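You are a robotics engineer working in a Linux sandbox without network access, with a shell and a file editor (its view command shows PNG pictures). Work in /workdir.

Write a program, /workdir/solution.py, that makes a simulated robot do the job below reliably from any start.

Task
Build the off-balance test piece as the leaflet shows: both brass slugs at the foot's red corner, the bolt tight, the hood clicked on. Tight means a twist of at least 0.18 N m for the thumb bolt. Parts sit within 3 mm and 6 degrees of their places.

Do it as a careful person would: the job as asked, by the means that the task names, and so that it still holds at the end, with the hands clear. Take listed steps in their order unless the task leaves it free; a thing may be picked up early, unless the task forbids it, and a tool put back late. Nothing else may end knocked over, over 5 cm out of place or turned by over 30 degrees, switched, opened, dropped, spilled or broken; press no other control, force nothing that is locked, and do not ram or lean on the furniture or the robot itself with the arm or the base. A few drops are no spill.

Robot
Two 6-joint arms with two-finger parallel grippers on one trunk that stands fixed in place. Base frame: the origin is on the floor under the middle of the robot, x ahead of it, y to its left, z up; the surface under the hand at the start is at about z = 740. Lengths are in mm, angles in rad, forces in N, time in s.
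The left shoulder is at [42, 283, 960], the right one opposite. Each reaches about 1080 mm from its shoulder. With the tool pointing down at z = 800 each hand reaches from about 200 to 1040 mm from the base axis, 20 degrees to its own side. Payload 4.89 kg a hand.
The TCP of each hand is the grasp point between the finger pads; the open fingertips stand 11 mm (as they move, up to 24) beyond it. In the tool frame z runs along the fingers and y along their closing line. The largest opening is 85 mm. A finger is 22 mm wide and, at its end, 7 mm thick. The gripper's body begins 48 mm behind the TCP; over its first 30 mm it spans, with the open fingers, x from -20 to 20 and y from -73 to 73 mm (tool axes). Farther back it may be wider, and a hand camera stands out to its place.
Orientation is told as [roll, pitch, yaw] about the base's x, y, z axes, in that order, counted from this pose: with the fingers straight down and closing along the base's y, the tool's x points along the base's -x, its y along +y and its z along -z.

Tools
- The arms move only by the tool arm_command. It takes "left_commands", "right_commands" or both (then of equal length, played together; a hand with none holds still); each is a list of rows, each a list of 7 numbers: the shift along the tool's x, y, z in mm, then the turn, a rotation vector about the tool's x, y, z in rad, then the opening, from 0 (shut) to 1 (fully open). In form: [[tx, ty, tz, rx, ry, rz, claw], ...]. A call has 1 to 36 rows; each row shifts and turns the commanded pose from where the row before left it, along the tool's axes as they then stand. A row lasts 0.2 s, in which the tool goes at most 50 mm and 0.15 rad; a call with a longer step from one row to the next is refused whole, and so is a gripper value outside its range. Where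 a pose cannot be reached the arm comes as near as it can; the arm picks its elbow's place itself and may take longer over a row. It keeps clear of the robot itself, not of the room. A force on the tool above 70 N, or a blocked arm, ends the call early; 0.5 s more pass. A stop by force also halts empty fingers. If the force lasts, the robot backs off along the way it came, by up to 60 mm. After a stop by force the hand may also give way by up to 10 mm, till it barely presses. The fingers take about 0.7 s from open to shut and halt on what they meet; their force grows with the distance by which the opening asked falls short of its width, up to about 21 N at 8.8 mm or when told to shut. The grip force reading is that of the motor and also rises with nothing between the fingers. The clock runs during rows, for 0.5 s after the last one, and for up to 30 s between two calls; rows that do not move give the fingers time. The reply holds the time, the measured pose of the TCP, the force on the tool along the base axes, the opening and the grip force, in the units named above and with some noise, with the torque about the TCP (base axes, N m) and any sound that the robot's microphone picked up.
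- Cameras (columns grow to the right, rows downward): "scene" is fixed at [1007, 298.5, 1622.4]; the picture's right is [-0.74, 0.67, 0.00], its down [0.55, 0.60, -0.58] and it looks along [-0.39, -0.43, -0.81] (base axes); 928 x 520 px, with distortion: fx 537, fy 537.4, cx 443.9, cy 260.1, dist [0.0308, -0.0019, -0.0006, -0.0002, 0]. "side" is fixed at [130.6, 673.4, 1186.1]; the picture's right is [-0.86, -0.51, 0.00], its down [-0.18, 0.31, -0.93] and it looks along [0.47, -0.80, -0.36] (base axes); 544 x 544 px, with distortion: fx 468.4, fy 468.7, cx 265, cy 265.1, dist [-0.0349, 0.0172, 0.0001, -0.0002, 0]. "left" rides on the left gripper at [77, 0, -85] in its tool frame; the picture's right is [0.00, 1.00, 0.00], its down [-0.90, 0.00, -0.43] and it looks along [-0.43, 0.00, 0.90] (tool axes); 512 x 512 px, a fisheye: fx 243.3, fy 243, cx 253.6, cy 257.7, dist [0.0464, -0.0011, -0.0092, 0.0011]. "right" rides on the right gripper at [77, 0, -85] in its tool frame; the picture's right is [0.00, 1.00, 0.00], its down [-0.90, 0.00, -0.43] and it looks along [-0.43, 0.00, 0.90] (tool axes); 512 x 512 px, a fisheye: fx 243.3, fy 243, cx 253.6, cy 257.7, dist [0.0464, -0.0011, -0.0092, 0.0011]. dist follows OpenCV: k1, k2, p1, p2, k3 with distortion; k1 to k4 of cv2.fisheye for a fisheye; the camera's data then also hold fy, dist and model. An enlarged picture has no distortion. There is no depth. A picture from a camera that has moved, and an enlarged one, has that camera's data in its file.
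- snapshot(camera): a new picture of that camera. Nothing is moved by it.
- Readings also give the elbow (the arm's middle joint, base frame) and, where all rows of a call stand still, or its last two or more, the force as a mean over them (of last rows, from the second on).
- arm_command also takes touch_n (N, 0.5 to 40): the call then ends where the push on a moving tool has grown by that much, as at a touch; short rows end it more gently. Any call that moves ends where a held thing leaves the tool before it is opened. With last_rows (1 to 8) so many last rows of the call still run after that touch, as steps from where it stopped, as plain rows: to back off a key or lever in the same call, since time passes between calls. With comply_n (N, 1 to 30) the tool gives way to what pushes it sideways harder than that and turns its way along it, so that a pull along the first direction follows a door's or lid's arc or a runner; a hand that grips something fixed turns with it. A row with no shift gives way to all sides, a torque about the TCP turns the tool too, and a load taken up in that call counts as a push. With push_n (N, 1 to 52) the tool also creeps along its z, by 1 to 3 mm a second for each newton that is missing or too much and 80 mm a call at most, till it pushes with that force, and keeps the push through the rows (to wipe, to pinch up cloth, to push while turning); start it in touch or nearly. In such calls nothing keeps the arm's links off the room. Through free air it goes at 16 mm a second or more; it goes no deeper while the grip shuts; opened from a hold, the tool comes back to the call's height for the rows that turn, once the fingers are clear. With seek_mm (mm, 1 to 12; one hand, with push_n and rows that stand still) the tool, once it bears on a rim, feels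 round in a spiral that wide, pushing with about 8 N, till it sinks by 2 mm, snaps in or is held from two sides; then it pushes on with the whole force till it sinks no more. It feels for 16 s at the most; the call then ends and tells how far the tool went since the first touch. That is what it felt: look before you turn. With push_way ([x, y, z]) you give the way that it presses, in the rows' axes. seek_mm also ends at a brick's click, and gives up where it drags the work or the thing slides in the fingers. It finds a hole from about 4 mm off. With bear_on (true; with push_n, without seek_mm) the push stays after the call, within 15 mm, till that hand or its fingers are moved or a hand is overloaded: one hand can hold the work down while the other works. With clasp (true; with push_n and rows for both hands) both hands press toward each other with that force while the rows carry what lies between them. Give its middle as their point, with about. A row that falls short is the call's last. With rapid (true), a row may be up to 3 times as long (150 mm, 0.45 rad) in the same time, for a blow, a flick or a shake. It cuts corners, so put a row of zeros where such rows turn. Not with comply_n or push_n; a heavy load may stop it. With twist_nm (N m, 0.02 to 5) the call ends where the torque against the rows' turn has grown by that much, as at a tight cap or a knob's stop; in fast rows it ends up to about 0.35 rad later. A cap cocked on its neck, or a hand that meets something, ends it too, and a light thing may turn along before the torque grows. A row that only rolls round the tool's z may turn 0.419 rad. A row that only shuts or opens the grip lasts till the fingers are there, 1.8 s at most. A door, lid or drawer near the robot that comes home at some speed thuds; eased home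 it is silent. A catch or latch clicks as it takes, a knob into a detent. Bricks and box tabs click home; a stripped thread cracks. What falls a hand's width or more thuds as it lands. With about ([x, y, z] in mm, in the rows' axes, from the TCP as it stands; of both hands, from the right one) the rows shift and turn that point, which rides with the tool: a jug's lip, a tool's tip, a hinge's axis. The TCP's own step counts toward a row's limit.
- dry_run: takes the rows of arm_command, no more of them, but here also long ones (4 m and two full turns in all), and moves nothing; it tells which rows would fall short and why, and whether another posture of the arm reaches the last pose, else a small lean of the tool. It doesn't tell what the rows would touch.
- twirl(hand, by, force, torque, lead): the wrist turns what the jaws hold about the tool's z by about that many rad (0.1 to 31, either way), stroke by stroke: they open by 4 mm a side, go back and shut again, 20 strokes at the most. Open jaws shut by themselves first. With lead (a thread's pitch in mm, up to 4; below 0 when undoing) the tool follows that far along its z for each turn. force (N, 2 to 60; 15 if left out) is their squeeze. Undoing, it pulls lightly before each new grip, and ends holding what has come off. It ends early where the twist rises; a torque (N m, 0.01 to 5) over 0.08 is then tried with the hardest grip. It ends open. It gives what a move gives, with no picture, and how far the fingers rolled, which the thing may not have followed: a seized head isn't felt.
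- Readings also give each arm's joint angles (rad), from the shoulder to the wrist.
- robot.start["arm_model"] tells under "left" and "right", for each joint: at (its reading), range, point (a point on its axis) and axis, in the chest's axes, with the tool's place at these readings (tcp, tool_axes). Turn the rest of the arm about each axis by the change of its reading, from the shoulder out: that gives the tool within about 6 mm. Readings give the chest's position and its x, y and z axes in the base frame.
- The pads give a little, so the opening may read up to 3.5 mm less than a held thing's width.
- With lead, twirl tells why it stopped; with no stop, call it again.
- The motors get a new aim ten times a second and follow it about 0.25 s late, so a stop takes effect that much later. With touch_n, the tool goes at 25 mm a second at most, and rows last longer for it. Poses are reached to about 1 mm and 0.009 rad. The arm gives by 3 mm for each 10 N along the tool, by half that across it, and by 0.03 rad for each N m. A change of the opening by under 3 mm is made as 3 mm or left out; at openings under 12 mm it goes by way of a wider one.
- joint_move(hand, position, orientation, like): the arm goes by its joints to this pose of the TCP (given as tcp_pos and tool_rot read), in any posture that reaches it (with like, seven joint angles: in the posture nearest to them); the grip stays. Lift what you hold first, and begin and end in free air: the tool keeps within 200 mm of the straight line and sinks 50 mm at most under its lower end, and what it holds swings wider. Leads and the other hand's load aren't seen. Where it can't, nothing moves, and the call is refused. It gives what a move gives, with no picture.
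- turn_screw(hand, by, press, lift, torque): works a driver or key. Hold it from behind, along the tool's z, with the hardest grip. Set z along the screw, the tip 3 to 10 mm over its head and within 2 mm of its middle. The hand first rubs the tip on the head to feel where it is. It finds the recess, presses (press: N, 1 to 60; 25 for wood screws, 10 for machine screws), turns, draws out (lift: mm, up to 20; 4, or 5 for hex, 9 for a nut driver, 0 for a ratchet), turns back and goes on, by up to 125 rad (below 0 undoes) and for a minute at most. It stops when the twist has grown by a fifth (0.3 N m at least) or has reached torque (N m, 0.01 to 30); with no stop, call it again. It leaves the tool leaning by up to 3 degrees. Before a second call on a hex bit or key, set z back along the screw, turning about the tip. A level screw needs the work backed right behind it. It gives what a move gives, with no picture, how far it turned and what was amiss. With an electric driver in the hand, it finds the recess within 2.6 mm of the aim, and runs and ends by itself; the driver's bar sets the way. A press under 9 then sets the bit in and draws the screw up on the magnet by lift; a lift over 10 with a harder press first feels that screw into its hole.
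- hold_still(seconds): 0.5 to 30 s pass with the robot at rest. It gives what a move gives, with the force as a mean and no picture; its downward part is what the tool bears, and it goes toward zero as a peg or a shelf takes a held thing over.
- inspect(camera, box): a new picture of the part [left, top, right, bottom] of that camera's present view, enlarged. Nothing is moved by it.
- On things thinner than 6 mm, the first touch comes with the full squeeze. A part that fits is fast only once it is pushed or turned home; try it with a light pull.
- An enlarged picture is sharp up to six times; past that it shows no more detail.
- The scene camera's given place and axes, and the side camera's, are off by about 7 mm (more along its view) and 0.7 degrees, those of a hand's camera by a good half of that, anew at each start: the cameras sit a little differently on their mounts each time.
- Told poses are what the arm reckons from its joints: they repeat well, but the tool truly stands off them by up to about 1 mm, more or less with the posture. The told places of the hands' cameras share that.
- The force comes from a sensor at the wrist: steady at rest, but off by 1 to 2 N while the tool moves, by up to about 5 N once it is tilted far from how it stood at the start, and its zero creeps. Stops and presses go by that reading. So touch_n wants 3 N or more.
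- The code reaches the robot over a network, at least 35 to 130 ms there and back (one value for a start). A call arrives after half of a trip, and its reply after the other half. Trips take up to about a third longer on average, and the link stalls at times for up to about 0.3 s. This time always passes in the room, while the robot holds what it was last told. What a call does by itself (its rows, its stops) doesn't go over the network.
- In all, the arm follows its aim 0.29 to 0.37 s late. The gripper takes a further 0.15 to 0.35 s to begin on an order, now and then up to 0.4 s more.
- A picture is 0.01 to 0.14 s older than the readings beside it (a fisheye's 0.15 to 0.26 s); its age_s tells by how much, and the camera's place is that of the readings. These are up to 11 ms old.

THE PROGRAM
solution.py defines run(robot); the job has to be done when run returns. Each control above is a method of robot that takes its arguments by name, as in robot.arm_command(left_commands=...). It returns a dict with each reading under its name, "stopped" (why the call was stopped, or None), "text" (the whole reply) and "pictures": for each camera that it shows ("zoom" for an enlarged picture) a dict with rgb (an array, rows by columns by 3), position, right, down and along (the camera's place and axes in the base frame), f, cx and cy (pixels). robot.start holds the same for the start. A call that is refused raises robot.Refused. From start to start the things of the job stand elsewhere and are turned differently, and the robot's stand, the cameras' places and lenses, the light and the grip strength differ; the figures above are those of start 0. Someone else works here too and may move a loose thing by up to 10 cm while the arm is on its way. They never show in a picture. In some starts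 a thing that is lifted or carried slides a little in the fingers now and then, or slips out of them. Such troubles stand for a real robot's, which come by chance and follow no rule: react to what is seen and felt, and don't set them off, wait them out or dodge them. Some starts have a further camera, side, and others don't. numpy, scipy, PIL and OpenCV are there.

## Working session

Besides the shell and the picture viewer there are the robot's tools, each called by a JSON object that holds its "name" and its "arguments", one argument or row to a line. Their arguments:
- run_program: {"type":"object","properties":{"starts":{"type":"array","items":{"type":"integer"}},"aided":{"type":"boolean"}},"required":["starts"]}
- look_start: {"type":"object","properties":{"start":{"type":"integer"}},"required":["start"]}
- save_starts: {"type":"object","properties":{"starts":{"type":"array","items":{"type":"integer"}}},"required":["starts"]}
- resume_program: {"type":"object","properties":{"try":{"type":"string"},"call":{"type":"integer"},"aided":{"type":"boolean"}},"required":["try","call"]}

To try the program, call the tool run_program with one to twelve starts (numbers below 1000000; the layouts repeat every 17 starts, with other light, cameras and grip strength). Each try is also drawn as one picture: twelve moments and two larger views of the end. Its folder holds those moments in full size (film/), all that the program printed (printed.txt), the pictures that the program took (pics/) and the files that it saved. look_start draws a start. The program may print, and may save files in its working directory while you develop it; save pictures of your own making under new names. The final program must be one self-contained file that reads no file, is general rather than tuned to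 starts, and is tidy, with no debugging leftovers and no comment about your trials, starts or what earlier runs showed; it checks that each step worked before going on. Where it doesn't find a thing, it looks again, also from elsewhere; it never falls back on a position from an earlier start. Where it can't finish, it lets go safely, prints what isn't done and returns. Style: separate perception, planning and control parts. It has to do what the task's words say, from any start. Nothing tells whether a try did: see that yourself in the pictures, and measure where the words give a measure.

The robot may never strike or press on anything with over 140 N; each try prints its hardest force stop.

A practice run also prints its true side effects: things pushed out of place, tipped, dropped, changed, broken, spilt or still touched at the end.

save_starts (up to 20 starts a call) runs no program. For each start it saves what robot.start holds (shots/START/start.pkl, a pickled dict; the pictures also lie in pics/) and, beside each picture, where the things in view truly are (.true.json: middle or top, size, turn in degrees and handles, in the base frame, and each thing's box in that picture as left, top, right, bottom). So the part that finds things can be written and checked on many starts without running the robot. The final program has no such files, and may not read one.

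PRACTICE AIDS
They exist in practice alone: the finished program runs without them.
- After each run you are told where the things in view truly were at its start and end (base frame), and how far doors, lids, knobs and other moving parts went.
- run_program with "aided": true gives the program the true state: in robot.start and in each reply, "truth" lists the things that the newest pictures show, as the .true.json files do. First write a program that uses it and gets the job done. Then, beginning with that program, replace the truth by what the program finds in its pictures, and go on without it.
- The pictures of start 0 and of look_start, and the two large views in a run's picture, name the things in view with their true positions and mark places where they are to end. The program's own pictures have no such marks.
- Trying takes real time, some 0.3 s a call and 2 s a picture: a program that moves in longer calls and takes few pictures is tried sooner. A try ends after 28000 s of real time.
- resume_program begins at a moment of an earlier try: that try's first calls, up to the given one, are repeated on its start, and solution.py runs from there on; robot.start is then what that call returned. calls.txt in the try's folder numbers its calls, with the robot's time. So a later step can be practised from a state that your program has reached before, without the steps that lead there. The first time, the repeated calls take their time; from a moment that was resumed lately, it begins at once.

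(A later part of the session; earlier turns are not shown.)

{"name": "run_program", "arguments": {
  "starts": [136,137,138,139,140,141,142,143,144,145,146,147]
}}

```text
start 136: the program ran to its end; ended at 628 s after 216 calls; force stops 0; side effects: none; picture: runs/022_start136/film.png
truly, at the start (base frame, mm): brass slug middle [552.0, 38.0, 756.0], turned -107.0 degrees; aluminium slug middle [512.0, 223.0, 756.0], turned -124.0 degrees; aluminium slug middle [731.0, 128.0, 756.0], turned -49.0 degrees; brass slug middle [713.0, 267.0, 756.0], turned 38.0 degrees; green plastic slug middle [535.0, 163.0, 756.0], turned -22.0 degrees; green plastic slug middle [672.0, 122.0, 756.0], turned -159.0 degrees; slug carrier middle [674.0, -174.0, 759.0], turned 22.0 degrees; slug keeper middle [807.0, 119.0, 750.0], turned -108.0 degrees; six-sided sleeve middle [824.0, -278.0, 781.0], turned 35.0 degrees; end plate middle [478.0, -205.0, 751.0], turned 163.0 degrees; thumb bolt middle [793.0, -42.0, 748.0], turned -54.0 degrees; marker hood middle [592.0, -71.0, 753.0], turned 166.0 degrees; tennis ball middle [668.0, 444.0, 777.0], turned 110.0 degrees; small red dish middle [668.0, 444.0, 750.0], turned -70.0 degrees; test piece foot middle [645.0, 50.0, 762.0], turned -90.0 degrees
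truly, at the end (base frame, mm): brass slug middle [645.0, 35.0, 813.0], turned 176.0 degrees; aluminium slug middle [659.0, 58.0, 776.0], turned -60.0 degrees; aluminium slug middle [632.0, 58.0, 776.0], turned -56.0 degrees; brass slug middle [645.0, 35.0, 776.0], turned -40.0 degrees; green plastic slug middle [658.0, 57.0, 813.0], turned -39.0 degrees; green plastic slug middle [632.0, 58.0, 813.0], turned -94.0 degrees; slug carrier middle [645.0, 50.0, 796.0], turned 29.0 degrees; slug keeper middle [645.0, 50.0, 824.0], turned -91.0 degrees; six-sided sleeve middle [645.0, 50.0, 799.0], turned 89.0 degrees; end plate middle [645.0, 50.0, 845.0], turned 148.0 degrees; thumb bolt middle [645.0, 50.0, 821.0], turned 169.0 degrees; marker hood middle [645.0, 50.0, 862.0], turned -92.0 degrees; tennis ball middle [668.0, 444.0, 777.0], turned 110.0 degrees; small red dish middle [668.0, 444.0, 750.0], turned -70.0 degrees
The test piece is built.

start 137: the program ran to its end; ended at 651 s after 221 calls; force stops 0; side effects: none; picture: runs/022_start137/film.png
truly, at the start (base frame, mm): brass slug middle [580.0, 50.0, 761.0], turned -90.0 degrees; aluminium slug middle [512.0, 100.0, 756.0], turned -45.0 degrees; aluminium slug middle [630.0, 100.0, 761.0], turned -90.0 degrees; brass slug middle [549.0, 206.0, 756.0], turned -73.0 degrees; green plastic slug middle [580.0, 100.0, 761.0], turned -90.0 degrees; green plastic slug middle [683.0, 24.0, 756.0], turned 174.0 degrees; slug carrier middle [788.0, 120.0, 759.0], turned 52.0 degrees; slug keeper middle [769.0, 249.0, 750.0], turned 87.0 degrees; six-sided sleeve middle [600.0, -304.0, 781.0], turned -42.0 degrees; end plate middle [753.0, -19.0, 751.0], turned -168.0 degrees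; thumb bolt middle [723.0, -352.0, 748.0], turned -62.0 degrees; marker hood middle [456.0, -364.0, 753.0], turned 153.0 degrees; tennis ball middle [658.0, 303.0, 777.0], turned 64.0 degrees; small red dish middle [658.0, 303.0, 750.0], turned -116.0 degrees; test piece foot middle [595.0, -100.0, 762.0], turned -90.0 degrees; test piece leaflet middle [1001.0, -46.0, 873.0], turned -88.0 degrees
truly, at the end (base frame, mm): brass slug middle [595.0, -116.0, 813.0], turned 0.0 degrees; aluminium slug middle [609.0, -93.0, 776.0], turned -2.0 degrees; aluminium slug middle [582.0, -93.0, 776.0], turned -78.0 degrees; brass slug middle [595.0, -116.0, 776.0], turned -145.0 degrees; green plastic slug middle [582.0, -93.0, 813.0], turned -101.0 degrees; green plastic slug middle [608.0, -93.0, 813.0], turned -178.0 degrees; slug carrier middle [595.0, -100.0, 796.0], turned 30.0 degrees; slug keeper middle [595.0, -100.0, 824.0], turned -90.0 degrees; six-sided sleeve middle [595.0, -100.0, 799.0], turned -31.0 degrees; end plate middle [595.0, -100.0, 845.0], turned -151.0 degrees; thumb bolt middle [595.0, -100.0, 821.0], turned 134.0 degrees; marker hood middle [595.0, -100.0, 862.0], turned -90.0 degrees; tennis ball middle [658.0, 303.0, 777.0], turned 64.0 degrees; small red dish middle [658.0, 303.0, 750.0], turned -116.0 degrees
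The test piece is built.

start 138: the program ran to its end; ended at 582 s after 205 calls; force stops 0; side effects: none; picture: runs/022_start138/film.png
truly, at the start (base frame, mm): brass slug middle [563.0, -56.0, 756.0], turned 21.0 degrees; aluminium slug middle [379.0, 43.0, 756.0], turned -127.0 degrees; aluminium slug middle [665.0, -33.0, 756.0], turned 75.0 degrees; brass slug middle [690.0, 2.0, 756.0], turned 111.0 degrees; green plastic slug middle [452.0, -41.0, 756.0], turned -23.0 degrees; green plastic slug middle [645.0, 6.0, 756.0], turned -174.0 degrees; slug carrier middle [424.0, -169.0, 759.0], turned 140.0 degrees; slug keeper middle [378.0, 126.0, 750.0], turned -103.0 degrees; six-sided sleeve middle [699.0, -158.0, 781.0], turned 26.0 degrees; end plate middle [656.0, -466.0, 751.0], turned -47.0 degrees; thumb bolt middle [606.0, -360.0, 748.0], turned -24.0 degrees; marker hood middle [421.0, -420.0, 753.0], turned 124.0 degrees; tennis ball middle [653.0, 179.0, 777.0], turned 62.0 degrees; test piece foot middle [545.0, -150.0, 762.0], turned -90.0 degrees; small red dish middle [653.0, 179.0, 750.0], turned -118.0 degrees
truly, at the end (base frame, mm): brass slug middle [545.0, -165.0, 813.0], turned 92.0 degrees; aluminium slug middle [532.0, -142.0, 776.0], turned -128.0 degrees; aluminium slug middle [559.0, -142.0, 776.0], turned 74.0 degrees; brass slug middle [545.0, -165.0, 776.0], turned -169.0 degrees; green plastic slug middle [558.0, -142.0, 813.0], turned -46.0 degrees; green plastic slug middle [532.0, -142.0, 813.0], turned 179.0 degrees; slug carrier middle [545.0, -150.0, 796.0], turned 149.0 degrees; slug keeper middle [545.0, -150.0, 824.0], turned 149.0 degrees; six-sided sleeve middle [545.0,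 -150.0, 799.0], turned 89.0 degrees; end plate middle [545.0, -150.0, 845.0], turned -32.0 degrees; thumb bolt middle [545.0, -150.0, 821.0], turned 149.0 degrees; marker hood middle [545.0, -150.0, 862.0], turned -92.0 degrees
The test piece is built.

start 139: the program ran to its end; ended at 624 s after 214 calls; force stops 0; side effects: none; picture: runs/022_start139/film.png
truly, at the start (base frame, mm): brass slug middle [468.0, 57.0, 756.0], turned -60.0 degrees; aluminium slug middle [530.0, 200.0, 761.0], turned -90.0 degrees; aluminium slug middle [652.0, 153.0, 756.0], turned 68.0 degrees; brass slug middle [580.0, 200.0, 761.0], turned -90.0 degrees; green plastic slug middle [497.0, 129.0, 756.0], turned -148.0 degrees; green plastic slug middle [578.0, 24.0, 747.0], turned 0.0 degrees; slug carrier middle [651.0, 8.0, 759.0], turned 49.0 degrees; slug keeper middle [743.0, 159.0, 750.0], turned -63.0 degrees; six-sided sleeve middle [762.0, -73.0, 781.0], turned -96.0 degrees; end plate middle [748.0, 34.0, 751.0], turned 177.0 degrees; thumb bolt middle [592.0, -151.0, 748.0], turned 10.0 degrees; marker hood middle [493.0, -270.0, 753.0], turned -122.0 degrees; tennis ball middle [657.0, 335.0, 777.0], turned 62.0 degrees; small red dish middle [657.0, 335.0, 750.0], turned -118.0 degrees; test piece foot middle [545.0, -50.0, 762.0], turned -90.0 degrees; test piece leaflet middle [938.0, 42.0, 873.0], turned -94.0 degrees
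truly, at the end (base frame, mm): brass slug middle [545.0, -65.0, 813.0], turned -130.0 degrees; aluminium slug middle [532.0, -42.0, 776.0], turned -79.0 degrees; aluminium slug middle [558.0, -42.0, 776.0], turned 107.0 degrees; brass slug middle [545.0, -65.0, 776.0], turned -167.0 degrees; green plastic slug middle [558.0, -42.0, 813.0], turned -141.0 degrees; green plastic slug middle [532.0, -42.0, 813.0], turned -44.0 degrees; slug carrier middle [545.0, -50.0, 796.0], turned 30.0 degrees; slug keeper middle [545.0, -50.0, 824.0], turned -90.0 degrees; six-sided sleeve middle [545.0, -50.0, 799.0], turned -90.0 degrees; end plate middle [545.0, -50.0, 845.0], turned 149.0 degrees; thumb bolt middle [545.0, -50.0, 821.0], turned 87.0 degrees; marker hood middle [545.0, -50.0, 862.0], turned -91.0 degrees; tennis ball middle [657.0, 335.0, 777.0], turned 62.0 degrees; small red dish middle [657.0, 335.0, 750.0], turned -118.0 degrees
The test piece is built.

start 140: the program ran to its end; ended at 783 s after 280 calls; force stops 0; side effects: none; picture: runs/022_start140/film.png
truly, at the start (base frame, mm): brass slug middle [480.0, 113.0, 756.0], turned 122.0 degrees; aluminium slug middle [546.0, 251.0, 756.0], turned 17.0 degrees; aluminium slug middle [730.0, 250.0, 761.0], turned -90.0 degrees; brass slug middle [582.0, 316.0, 756.0], turned 86.0 degrees; green plastic slug middle [570.0, 183.0, 756.0], turned -159.0 degrees; green plastic slug middle [771.0, 90.0, 756.0], turned -143.0 degrees; slug carrier middle [842.0, 128.0, 759.0], turned 18.0 degrees; slug keeper middle [837.0, 250.0, 750.0], turned 91.0 degrees; six-sided sleeve middle [713.0, -42.0, 781.0], turned -38.0 degrees; end plate middle [644.0, -355.0, 751.0], turned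 -58.0 degrees; thumb bolt middle [883.0, -51.0, 748.0], turned -69.0 degrees; marker hood middle [663.0, -161.0, 753.0], turned 121.0 degrees; test piece foot middle [695.0, 50.0, 762.0], turned -90.0 degrees; tennis ball middle [596.0, 429.0, 777.0], turned 56.0 degrees; small red dish middle [596.0, 429.0, 750.0], turned -124.0 degrees
truly, at the end (base frame, mm): brass slug middle [695.0, 35.0, 776.0], turned 47.0 degrees; aluminium slug middle [708.0, 58.0, 776.0], turned 70.0 degrees; aluminium slug middle [682.0, 58.0, 776.0], turned -93.0 degrees; brass slug middle [695.0, 35.0, 813.0], turned 159.0 degrees; green plastic slug middle [682.0, 58.0, 813.0], turned -161.0 degrees; green plastic slug middle [708.0, 58.0, 813.0], turned -147.0 degrees; slug carrier middle [695.0, 50.0, 796.0], turned 30.0 degrees; slug keeper middle [695.0, 50.0, 824.0], turned 30.0 degrees; six-sided sleeve middle [695.0, 50.0, 799.0], turned -91.0 degrees; end plate middle [695.0, 50.0, 845.0], turned -31.0 degrees; thumb bolt middle [695.0, 50.0, 821.0], turned 109.0 degrees; marker hood middle [695.0, 50.0, 862.0], turned -91.0 degrees; tennis ball middle [596.0, 429.0, 777.0], turned 56.0 degrees; small red dish middle [596.0, 429.0, 750.0], turned -124.0 degrees
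the brass slug has slipped out of the fingers
the keeper has slipped out of the fingers
The test piece is built.

start 141: the program ran to its end; ended at 569 s after 204 calls; force stops 0; side effects: none; picture: runs/022_start141/film.png
truly, at the start (base frame, mm): brass slug middle [608.0, 67.0, 756.0], turned -55.0 degrees; aluminium slug middle [660.0, 307.0, 756.0], turned -92.0 degrees; aluminium slug middle [730.0, 200.0, 761.0], turned -90.0 degrees; brass slug middle [796.0, 140.0, 756.0], turned 48.0 degrees; green plastic slug middle [581.0, 160.0, 756.0], turned -16.0 degrees; green plastic slug middle [770.0, 65.0, 756.0], turned 134.0 degrees; slug carrier middle [773.0, -38.0, 759.0], turned 91.0 degrees; slug keeper middle [805.0, 276.0, 750.0], turned 64.0 degrees; six-sided sleeve middle [725.0, -343.0, 781.0], turned 67.0 degrees; end plate middle [902.0, -252.0, 751.0], turned -174.0 degrees; thumb bolt middle [743.0, -160.0, 748.0], turned 116.0 degrees; marker hood middle [531.0, -70.0, 753.0], turned -53.0 degrees; test piece foot middle [695.0, 0.0, 762.0], turned -90.0 degrees; tennis ball middle [736.0, 406.0, 777.0], turned 92.0 degrees
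truly, at the end (base frame, mm): brass slug middle [695.0, -15.0, 813.0], turned -128.0 degrees; aluminium slug middle [708.0, 8.0, 776.0], turned -29.0 degrees; aluminium slug middle [682.0, 8.0, 776.0], turned -91.0 degrees; brass slug middle [695.0, -15.0, 776.0], turned -23.0 degrees; green plastic slug middle [708.0, 8.0, 813.0], turned -3.0 degrees; green plastic slug middle [681.0, 8.0, 813.0], turned 129.0 degrees; slug carrier middle [695.0, 0.0, 796.0], turned 149.0 degrees; slug keeper middle [695.0, 0.0, 824.0], turned 29.0 degrees; six-sided sleeve middle [695.0, 0.0, 799.0], turned 89.0 degrees; end plate middle [695.0, 0.0, 845.0], turned -151.0 degrees; thumb bolt middle [695.0, 0.0, 821.0], turned 163.0 degrees; marker hood middle [695.0, 0.0, 862.0], turned -91.0 degrees; tennis ball middle [736.0, 406.0, 777.0], turned 92.0 degrees; small red dish middle [736.0, 406.0, 750.0], turned -88.0 degrees
The test piece is built.

start 142: the program ran to its end; ended at 703 s after 245 calls; force stops 0; side effects: none; picture: runs/022_start142/film.png
truly, at the start (base frame, mm): brass slug middle [590.0, 114.0, 756.0], turned 76.0 degrees; aluminium slug middle [557.0, 149.0, 756.0], turned -84.0 degrees; aluminium slug middle [730.0, 200.0, 761.0], turned -90.0 degrees; brass slug middle [730.0, 250.0, 761.0], turned -90.0 degrees; green plastic slug middle [589.0, 155.0, 756.0], turned 10.0 degrees; green plastic slug middle [730.0, 150.0, 761.0], turned -90.0 degrees; slug carrier middle [576.0, -23.0, 759.0], turned 11.0 degrees; slug keeper middle [815.0, 277.0, 750.0], turned 179.0 degrees; six-sided sleeve middle [616.0, -121.0, 781.0], turned 149.0 degrees; end plate middle [853.0, 89.0, 751.0], turned 8.0 degrees; thumb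 bolt middle [839.0, -4.0, 748.0], turned 140.0 degrees; marker hood middle [723.0, -269.0, 753.0], turned -75.0 degrees; tennis ball middle [587.0, 383.0, 777.0], turned 125.0 degrees; small red dish middle [587.0, 383.0, 750.0], turned -55.0 degrees; test piece foot middle [695.0, 0.0, 762.0], turned -90.0 degrees
truly, at the end (base frame, mm): brass slug middle [695.0, -16.0, 776.0], turned 41.0 degrees; aluminium slug middle [708.0, 7.0, 776.0], turned -94.0 degrees; aluminium slug middle [682.0, 7.0, 776.0], turned -92.0 degrees; brass slug middle [695.0, -16.0, 813.0], turned -157.0 degrees; green plastic slug middle [708.0, 7.0, 813.0], turned -6.0 degrees; green plastic slug middle [682.0, 7.0, 813.0], turned -108.0 degrees; slug carrier middle [695.0, 0.0, 796.0], turned -90.0 degrees; slug keeper middle [695.0, -1.0, 824.0], turned 150.0 degrees; six-sided sleeve middle [695.0, 0.0, 799.0], turned 149.0 degrees; end plate middle [695.0, 0.0, 845.0], turned -31.0 degrees; thumb bolt middle [695.0, 0.0, 821.0], turned 131.0 degrees; marker hood middle [695.0, 0.0, 862.0], turned -92.0 degrees; tennis ball middle [587.0, 383.0, 777.0], turned 125.0 degrees; small red dish middle [587.0, 383.0, 750.0], turned -55.0 degrees
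the carrier has slipped out of the fingers
the sleeve is not where it was
The test piece is built.

start 143: the program ran to its end; ended at 608 s after 207 calls; force stops 0; side effects: none; picture: runs/022_start143/film.png
truly, at the start (base frame, mm): brass slug middle [558.0, 44.0, 756.0], turned -180.0 degrees; aluminium slug middle [475.0, 110.0, 756.0], turned 135.0 degrees; aluminium slug middle [839.0, -13.0, 756.0], turned -130.0 degrees; brass slug middle [773.0, 77.0, 756.0], turned -48.0 degrees; green plastic slug middle [630.0, 100.0, 761.0], turned -90.0 degrees; green plastic slug middle [717.0, 50.0, 756.0], turned 38.0 degrees; slug carrier middle [750.0, -111.0, 759.0], turned -37.0 degrees; slug keeper middle [753.0, -13.0, 750.0], turned -103.0 degrees; six-sided sleeve middle [581.0, -445.0, 781.0], turned -137.0 degrees; end plate middle [542.0, -111.0, 751.0], turned -108.0 degrees; thumb bolt middle [664.0, -236.0, 748.0], turned 150.0 degrees; marker hood middle [419.0, -262.0, 753.0], turned -173.0 degrees; tennis ball middle [762.0, 245.0, 777.0], turned 93.0 degrees; small red dish middle [762.0, 245.0, 750.0], turned -87.0 degrees; test piece foot middle [645.0, -100.0, 762.0], turned -90.0 degrees
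truly, at the end (base frame, mm): brass slug middle [645.0, -115.0, 813.0], turned -87.0 degrees; aluminium slug middle [659.0, -92.0, 776.0], turned -175.0 degrees; aluminium slug middle [632.0, -92.0, 776.0], turned -120.0 degrees; brass slug middle [645.0, -115.0, 776.0], turned -132.0 degrees; green plastic slug middle [632.0, -92.0, 813.0], turned -110.0 degrees; green plastic slug middle [659.0, -93.0, 813.0], turned 81.0 degrees; slug carrier middle [645.0, -100.0, 796.0], turned -90.0 degrees; slug keeper middle [645.0, -100.0, 824.0], turned -90.0 degrees; six-sided sleeve middle [645.0, -100.0, 799.0], turned -91.0 degrees; end plate middle [646.0, -100.0, 845.0], turned -91.0 degrees; thumb bolt middle [645.0, -100.0, 821.0], turned 151.0 degrees; marker hood middle [646.0, -100.0, 862.0], turned -91.0 degrees
The test piece is built.

start 144: the program ran to its end; ended at 604 s after 217 calls; force stops 0; side effects: none; picture: runs/022_start144/film.png
truly, at the start (base frame, mm): brass slug middle [461.0, -36.0, 756.0], turned 84.0 degrees; aluminium slug middle [376.0, 118.0, 756.0], turned 65.0 degrees; aluminium slug middle [630.0, 200.0, 761.0], turned -90.0 degrees; brass slug middle [630.0, 250.0, 761.0], turned -90.0 degrees; green plastic slug middle [580.0, 200.0, 761.0], turned -90.0 degrees; green plastic slug middle [731.0, 34.0, 756.0], turned -29.0 degrees; slug carrier middle [739.0, 284.0, 759.0], turned 37.0 degrees; slug keeper middle [747.0, 171.0, 750.0], turned 163.0 degrees; six-sided sleeve middle [729.0, -377.0, 781.0], turned -64.0 degrees; end plate middle [798.0, -4.0, 751.0], turned -20.0 degrees; thumb bolt middle [817.0, -242.0, 748.0], turned -48.0 degrees; marker hood middle [377.0, -162.0, 753.0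], turned -42.0 degrees; test piece foot middle [595.0, 0.0, 762.0], turned -90.0 degrees; tennis ball middle [459.0, 349.0, 777.0], turned 70.0 degrees; small red dish middle [459.0, 349.0, 750.0], turned -110.0 degrees; test piece leaflet middle [1009.0, 43.0, 873.0], turned -89.0 degrees
truly, at the end (base frame, mm): brass slug middle [595.0, -15.0, 813.0], turned 20.0 degrees; aluminium slug middle [582.0, 8.0, 776.0], turned 71.0 degrees; aluminium slug middle [609.0, 8.0, 776.0], turned -52.0 degrees; brass slug middle [595.0, -15.0, 776.0], turned -155.0 degrees; green plastic slug middle [582.0, 8.0, 813.0], turned -89.0 degrees; green plastic slug middle [608.0, 8.0, 813.0], turned -37.0 degrees; slug carrier middle [595.0, 0.0, 796.0], turned 30.0 degrees; slug keeper middle [595.0, 0.0, 824.0], turned 150.0 degrees; six-sided sleeve middle [595.0, 0.0, 799.0], turned -31.0 degrees; end plate middle [595.0, 0.0, 845.0], turned -31.0 degrees; thumb bolt middle [595.0, 0.0, 821.0], turned -84.0 degrees; marker hood middle [595.0, 0.0, 862.0], turned -91.0 degrees; tennis ball middle [459.0, 349.0, 777.0], turned 70.0 degrees; small red dish middle [459.0, 349.0, 750.0], turned -110.0 degrees
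The test piece is built.

start 145: the program ran to its end; ended at 785 s after 268 calls; force stops 0; side effects: none; picture: runs/022_start145/film.png
truly, at the start (base frame, mm): brass slug middle [562.0, -53.0, 756.0], turned 23.0 degrees; aluminium slug middle [510.0, 74.0, 756.0], turned -156.0 degrees; aluminium slug middle [680.0, 100.0, 761.0], turned -90.0 degrees; brass slug middle [680.0, 150.0, 761.0], turned -90.0 degrees; green plastic slug middle [565.0, 50.0, 756.0], turned -63.0 degrees; green plastic slug middle [602.0, -19.0, 756.0], turned -139.0 degrees; slug carrier middle [808.0, 6.0, 759.0], turned 2.0 degrees; slug keeper middle [856.0, 159.0, 750.0], turned 177.0 degrees; six-sided sleeve middle [890.0, -231.0, 781.0], turned -135.0 degrees; end plate middle [774.0, -92.0, 751.0], turned 139.0 degrees; thumb bolt middle [697.0, -282.0, 748.0], turned 110.0 degrees; marker hood middle [523.0, -424.0, 753.0], turned -179.0 degrees; test piece foot middle [645.0, -100.0, 762.0], turned -90.0 degrees; tennis ball middle [525.0, 271.0, 777.0], turned 99.0 degrees; small red dish middle [525.0, 271.0, 750.0], turned -81.0 degrees
truly, at the end (base frame, mm): brass slug middle [645.0, -115.0, 776.0], turned 108.0 degrees; aluminium slug middle [658.0, -92.0, 776.0], turned -137.0 degrees; aluminium slug middle [632.0, -92.0, 776.0], turned -103.0 degrees; brass slug middle [644.0, -115.0, 813.0], turned -177.0 degrees; green plastic slug middle [631.0, -92.0, 813.0], turned -70.0 degrees; green plastic slug middle [658.0, -92.0, 813.0], turned -120.0 degrees; slug carrier middle [645.0, -100.0, 796.0], turned -90.0 degrees; slug keeper middle [645.0, -100.0, 824.0], turned 150.0 degrees; six-sided sleeve middle [645.0, -100.0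, 799.0], turned -90.0 degrees; end plate middle [645.0, -100.0, 845.0], turned 89.0 degrees; thumb bolt middle [645.0, -100.0, 821.0], turned 139.0 degrees; marker hood middle [645.0, -100.0, 862.0], turned -91.0 degrees; tennis ball middle [525.0, 271.0, 777.0], turned 99.0 degrees; small red dish middle [525.0, 271.0, 750.0], turned -81.0 degrees
the carrier has slipped out of the fingers
the carrier is not where it was
the end plate has slipped out of the fingers
The test piece is built.

start 146: the program ran to its end; ended at 615 s after 217 calls; force stops 0; side effects: none; picture: runs/022_start146/film.png
truly, at the start (base frame, mm): brass slug middle [689.0, -82.0, 756.0], turned -56.0 degrees; aluminium slug middle [602.0, 119.0, 756.0], turned 129.0 degrees; aluminium slug middle [730.0, 50.0, 761.0], turned -90.0 degrees; brass slug middle [754.0, 127.0, 756.0], turned -101.0 degrees; green plastic slug middle [626.0, 28.0, 756.0], turned 60.0 degrees; green plastic slug middle [816.0, -105.0, 756.0], turned 94.0 degrees; slug carrier middle [777.0, -246.0, 759.0], turned -133.0 degrees; slug keeper middle [822.0, 73.0, 750.0], turned -131.0 degrees; six-sided sleeve middle [683.0, -551.0, 781.0], turned -7.0 degrees; end plate middle [680.0, -330.0, 751.0], turned -115.0 degrees; thumb bolt middle [763.0, -385.0, 748.0], turned -94.0 degrees; marker hood middle [636.0, -437.0, 753.0], turned 13.0 degrees; tennis ball middle [640.0, 218.0, 777.0], turned 91.0 degrees; small red dish middle [640.0, 218.0, 750.0], turned -89.0 degrees; test piece foot middle [695.0, -150.0, 762.0], turned -90.0 degrees
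truly, at the end (base frame, mm): brass slug middle [695.0, -165.0, 776.0], turned -21.0 degrees; aluminium slug middle [708.0, -142.0, 776.0], turned 122.0 degrees; aluminium slug middle [682.0, -142.0, 776.0], turned -84.0 degrees; brass slug middle [695.0, -165.0, 813.0], turned 169.0 degrees; green plastic slug middle [708.0, -142.0, 813.0], turned 47.0 degrees; green plastic slug middle [682.0, -142.0, 813.0], turned 91.0 degrees; slug carrier middle [695.0, -150.0, 796.0], turned -90.0 degrees; slug keeper middle [695.0, -150.0, 824.0], turned -90.0 degrees; six-sided sleeve middle [695.0, -150.0, 799.0], turned 29.0 degrees; end plate middle [695.0, -150.0, 845.0], turned -91.0 degrees; thumb bolt middle [695.0, -150.0, 821.0], turned 145.0 degrees; marker hood middle [695.0, -150.0, 862.0], turned -92.0 degrees
the carrier is not where it was
The test piece is built.

start 147: the program ran to its end; ended at 614 s after 212 calls; force stops 0; side effects: none; picture: runs/022_start147/film.png
truly, at the start (base frame, mm): brass slug middle [436.0, 33.0, 756.0], turned -159.0 degrees; aluminium slug middle [600.0, 236.0, 756.0], turned -47.0 degrees; aluminium slug middle [726.0, 47.0, 756.0], turned -28.0 degrees; brass slug middle [788.0, 196.0, 756.0], turned 116.0 degrees; green plastic slug middle [630.0, 200.0, 761.0], turned -90.0 degrees; green plastic slug middle [813.0, 75.0, 756.0], turned 156.0 degrees; slug carrier middle [803.0, 302.0, 759.0], turned -53.0 degrees; slug keeper middle [875.0, 66.0, 750.0], turned 68.0 degrees; six-sided sleeve middle [684.0, -216.0, 781.0], turned -132.0 degrees; end plate middle [657.0, -112.0, 751.0], turned -142.0 degrees; thumb bolt middle [799.0, -26.0, 748.0], turned 22.0 degrees; marker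 hood middle [720.0, -314.0, 753.0], turned 177.0 degrees; tennis ball middle [589.0, 372.0, 777.0], turned 77.0 degrees; small red dish middle [589.0, 372.0, 750.0], turned -103.0 degrees; test piece foot middle [645.0, 0.0, 762.0], turned -90.0 degrees
truly, at the end (base frame, mm): brass slug middle [646.0, -15.0, 813.0], turned 131.0 degrees; aluminium slug middle [632.0, 7.0, 776.0], turned -48.0 degrees; aluminium slug middle [659.0, 7.0, 776.0], turned 18.0 degrees; brass slug middle [645.0, -16.0, 776.0], turned 49.0 degrees; green plastic slug middle [632.0, 7.0, 813.0], turned -69.0 degrees; green plastic slug middle [659.0, 7.0, 813.0], turned 153.0 degrees; slug carrier middle [645.0, 0.0, 796.0], turned -90.0 degrees; slug keeper middle [645.0, 0.0, 824.0], turned 30.0 degrees; six-sided sleeve middle [645.0, 0.0, 799.0], turned -90.0 degrees; end plate middle [645.0, 0.0, 845.0], turned -151.0 degrees; thumb bolt middle [645.0, 0.0, 821.0], turned 180.0 degrees; marker hood middle [645.0, 0.0, 862.0], turned -91.0 degrees; tennis ball middle [589.0, 372.0, 777.0], turned 77.0 degrees; small red dish middle [589.0, 372.0, 750.0], turned -103.0 degrees
The test piece is built.
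```

View /workdir/runs/022_start145/film.png

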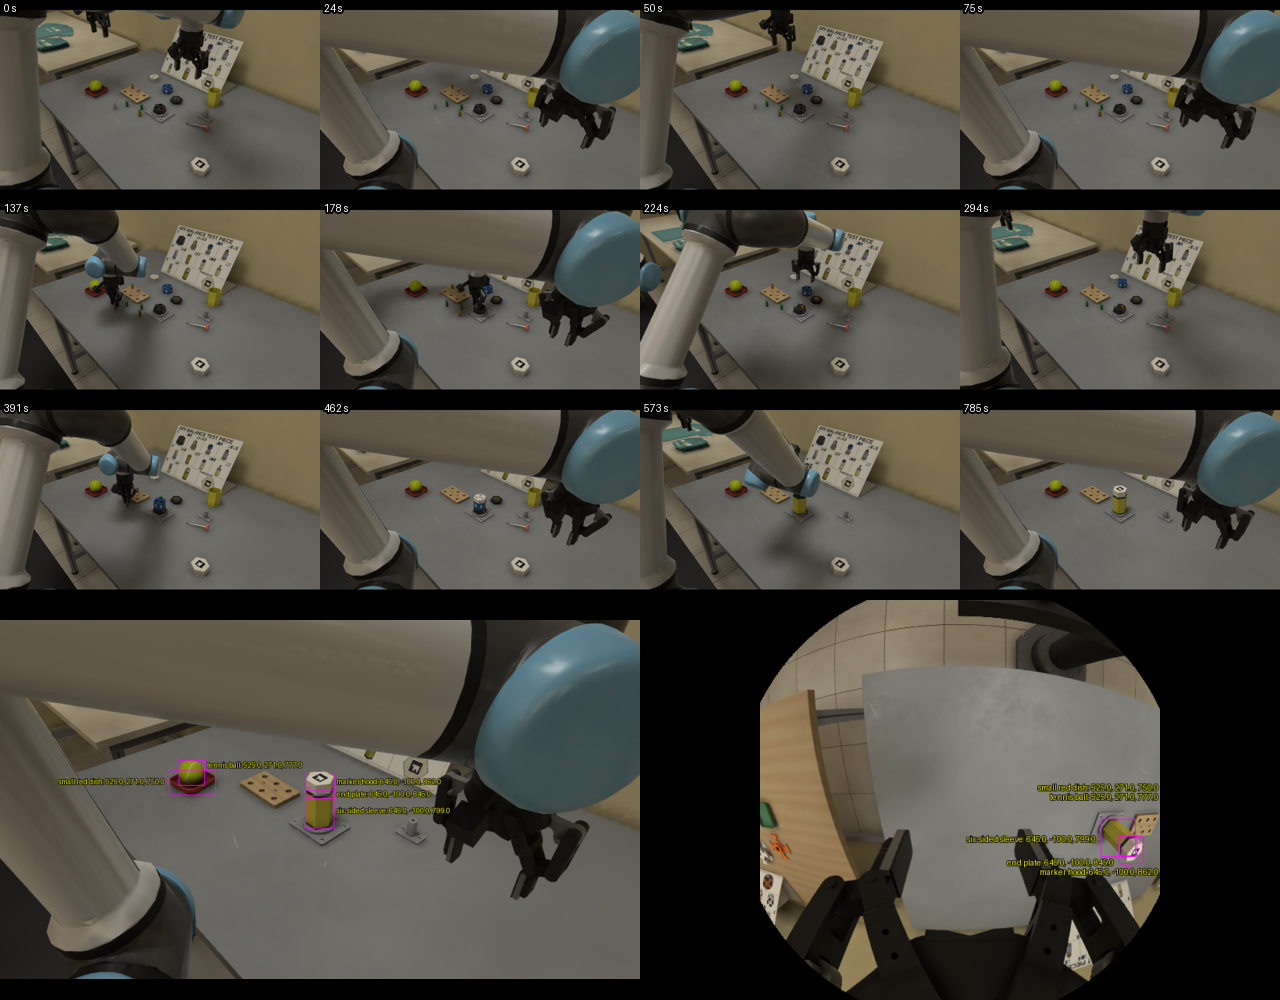

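```bash
cd /workdir; for s in runs/021_start* runs/019_start*; do echo -n "$(grep -B2 TWIST $s/log.txt | grep -oE "Tz [-0-9.]+" | tr '\n' ' ')| "; done; echo; grep -B7 -A3 TWIST runs/021_start126/log.txt | cut -c1-230
```

```text
Tz 0.01 Tz -0.03 | Tz -0.01 Tz -0.07 | Tz 0.0 Tz -0.06 | Tz -0.01 Tz -0.07 | Tz 0.04 Tz -0.02 | Tz 0.01 Tz -0.04 | Tz 0.0 Tz -0.02 | Tz -0.01 Tz -0.03 | Tz 0.01 Tz -0.02 | Tz -0.02 Tz -0.04 | Tz 0.0 Tz -0.02 | Tz -0.01 Tz -0.03 | Tz 0.0 Tz -0.01 | Tz -0.02 Tz -0.06 | Tz 0.0 Tz -0.01 | Tz 0.0 Tz -0.03 | Tz -0.01 Tz -0.05 | Tz 0.0 Tz -0.05 | Tz -0.01 Tz -0.05 | Tz 0.03 Tz 0.0 | Tz -0.01 Tz -0.04 | Tz -0.02 Tz -0.06 | Tz -0.01 Tz -0.01 | Tz -0.01 Tz -0.04 | 
 625.7     r 3 {'touch_n': 6} [ 644.8 -100.8  885.8] F [-0.5, 0.1, 0.3] Tz 0.01 w 38.4  
 698.5     r 0 {'hand': 'right', 'by': 16, 'force': 15, 'torque': 0.29, 'lead': 1.0} [ 645.  -100.3  883.8] F [-0.7, -0.8, 0.9] Tz 0.0 w 38.4 the twist at the wrist rose to the torque asked for ['fingers rolled: 15.394', 'strokes:
 699.5     r 1  [ 645.  -100.3  883.9] F [-0.4, -0.9, 0.8] Tz 0.01 w 38.4  
 700.6     r 2 {'touch_n': 6} [ 645.1 -100.9  886.1] F [0.3, 0.1, 0.7] Tz 0.0 w 38.4  
 701.9     r 1  [645.2 -99.8 886.3] F [0.2, -0.5, 1.0] Tz 0.0 w 26.0  
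 703.0     r 2  [645.2 -99.8 886.3] F [-0.1, -0.5, 0.7] Tz 0.0 w 26.0  
 704.3     r 25 {'twist_nm': 0.29} [645.1 -99.9 886.3] F [-0.5, -0.1, 0.4] Tz -0.06 w 26.0 row 4 (right the torque grew by the amount asked 
 704.3 TWIST 0.29 True grip 35.8
 705.9     r 1  [645.1 -99.9 886.3] F [-0.3, -0.5, 0.8] Tz -0.02 w 39.6  
 707.4     r 4  [ 644.9 -100.2  931.1] F [-0.1, 0.0, 0.9] Tz -0.01 w 39.6  
 707.4   shot 70 confirm
```

```bash
cd /workdir && md5sum solution.py && wc -l solution.py && ls runs | tail -15
```

```text
86258751135c6eabec83720a56dd761b  solution.py
1780 solution.py
021_start133
021_start134
021_start135
022_start136
022_start137
022_start138
022_start139
022_start140
022_start141
022_start142
022_start143
022_start144
022_start145
022_start146
022_start147
```

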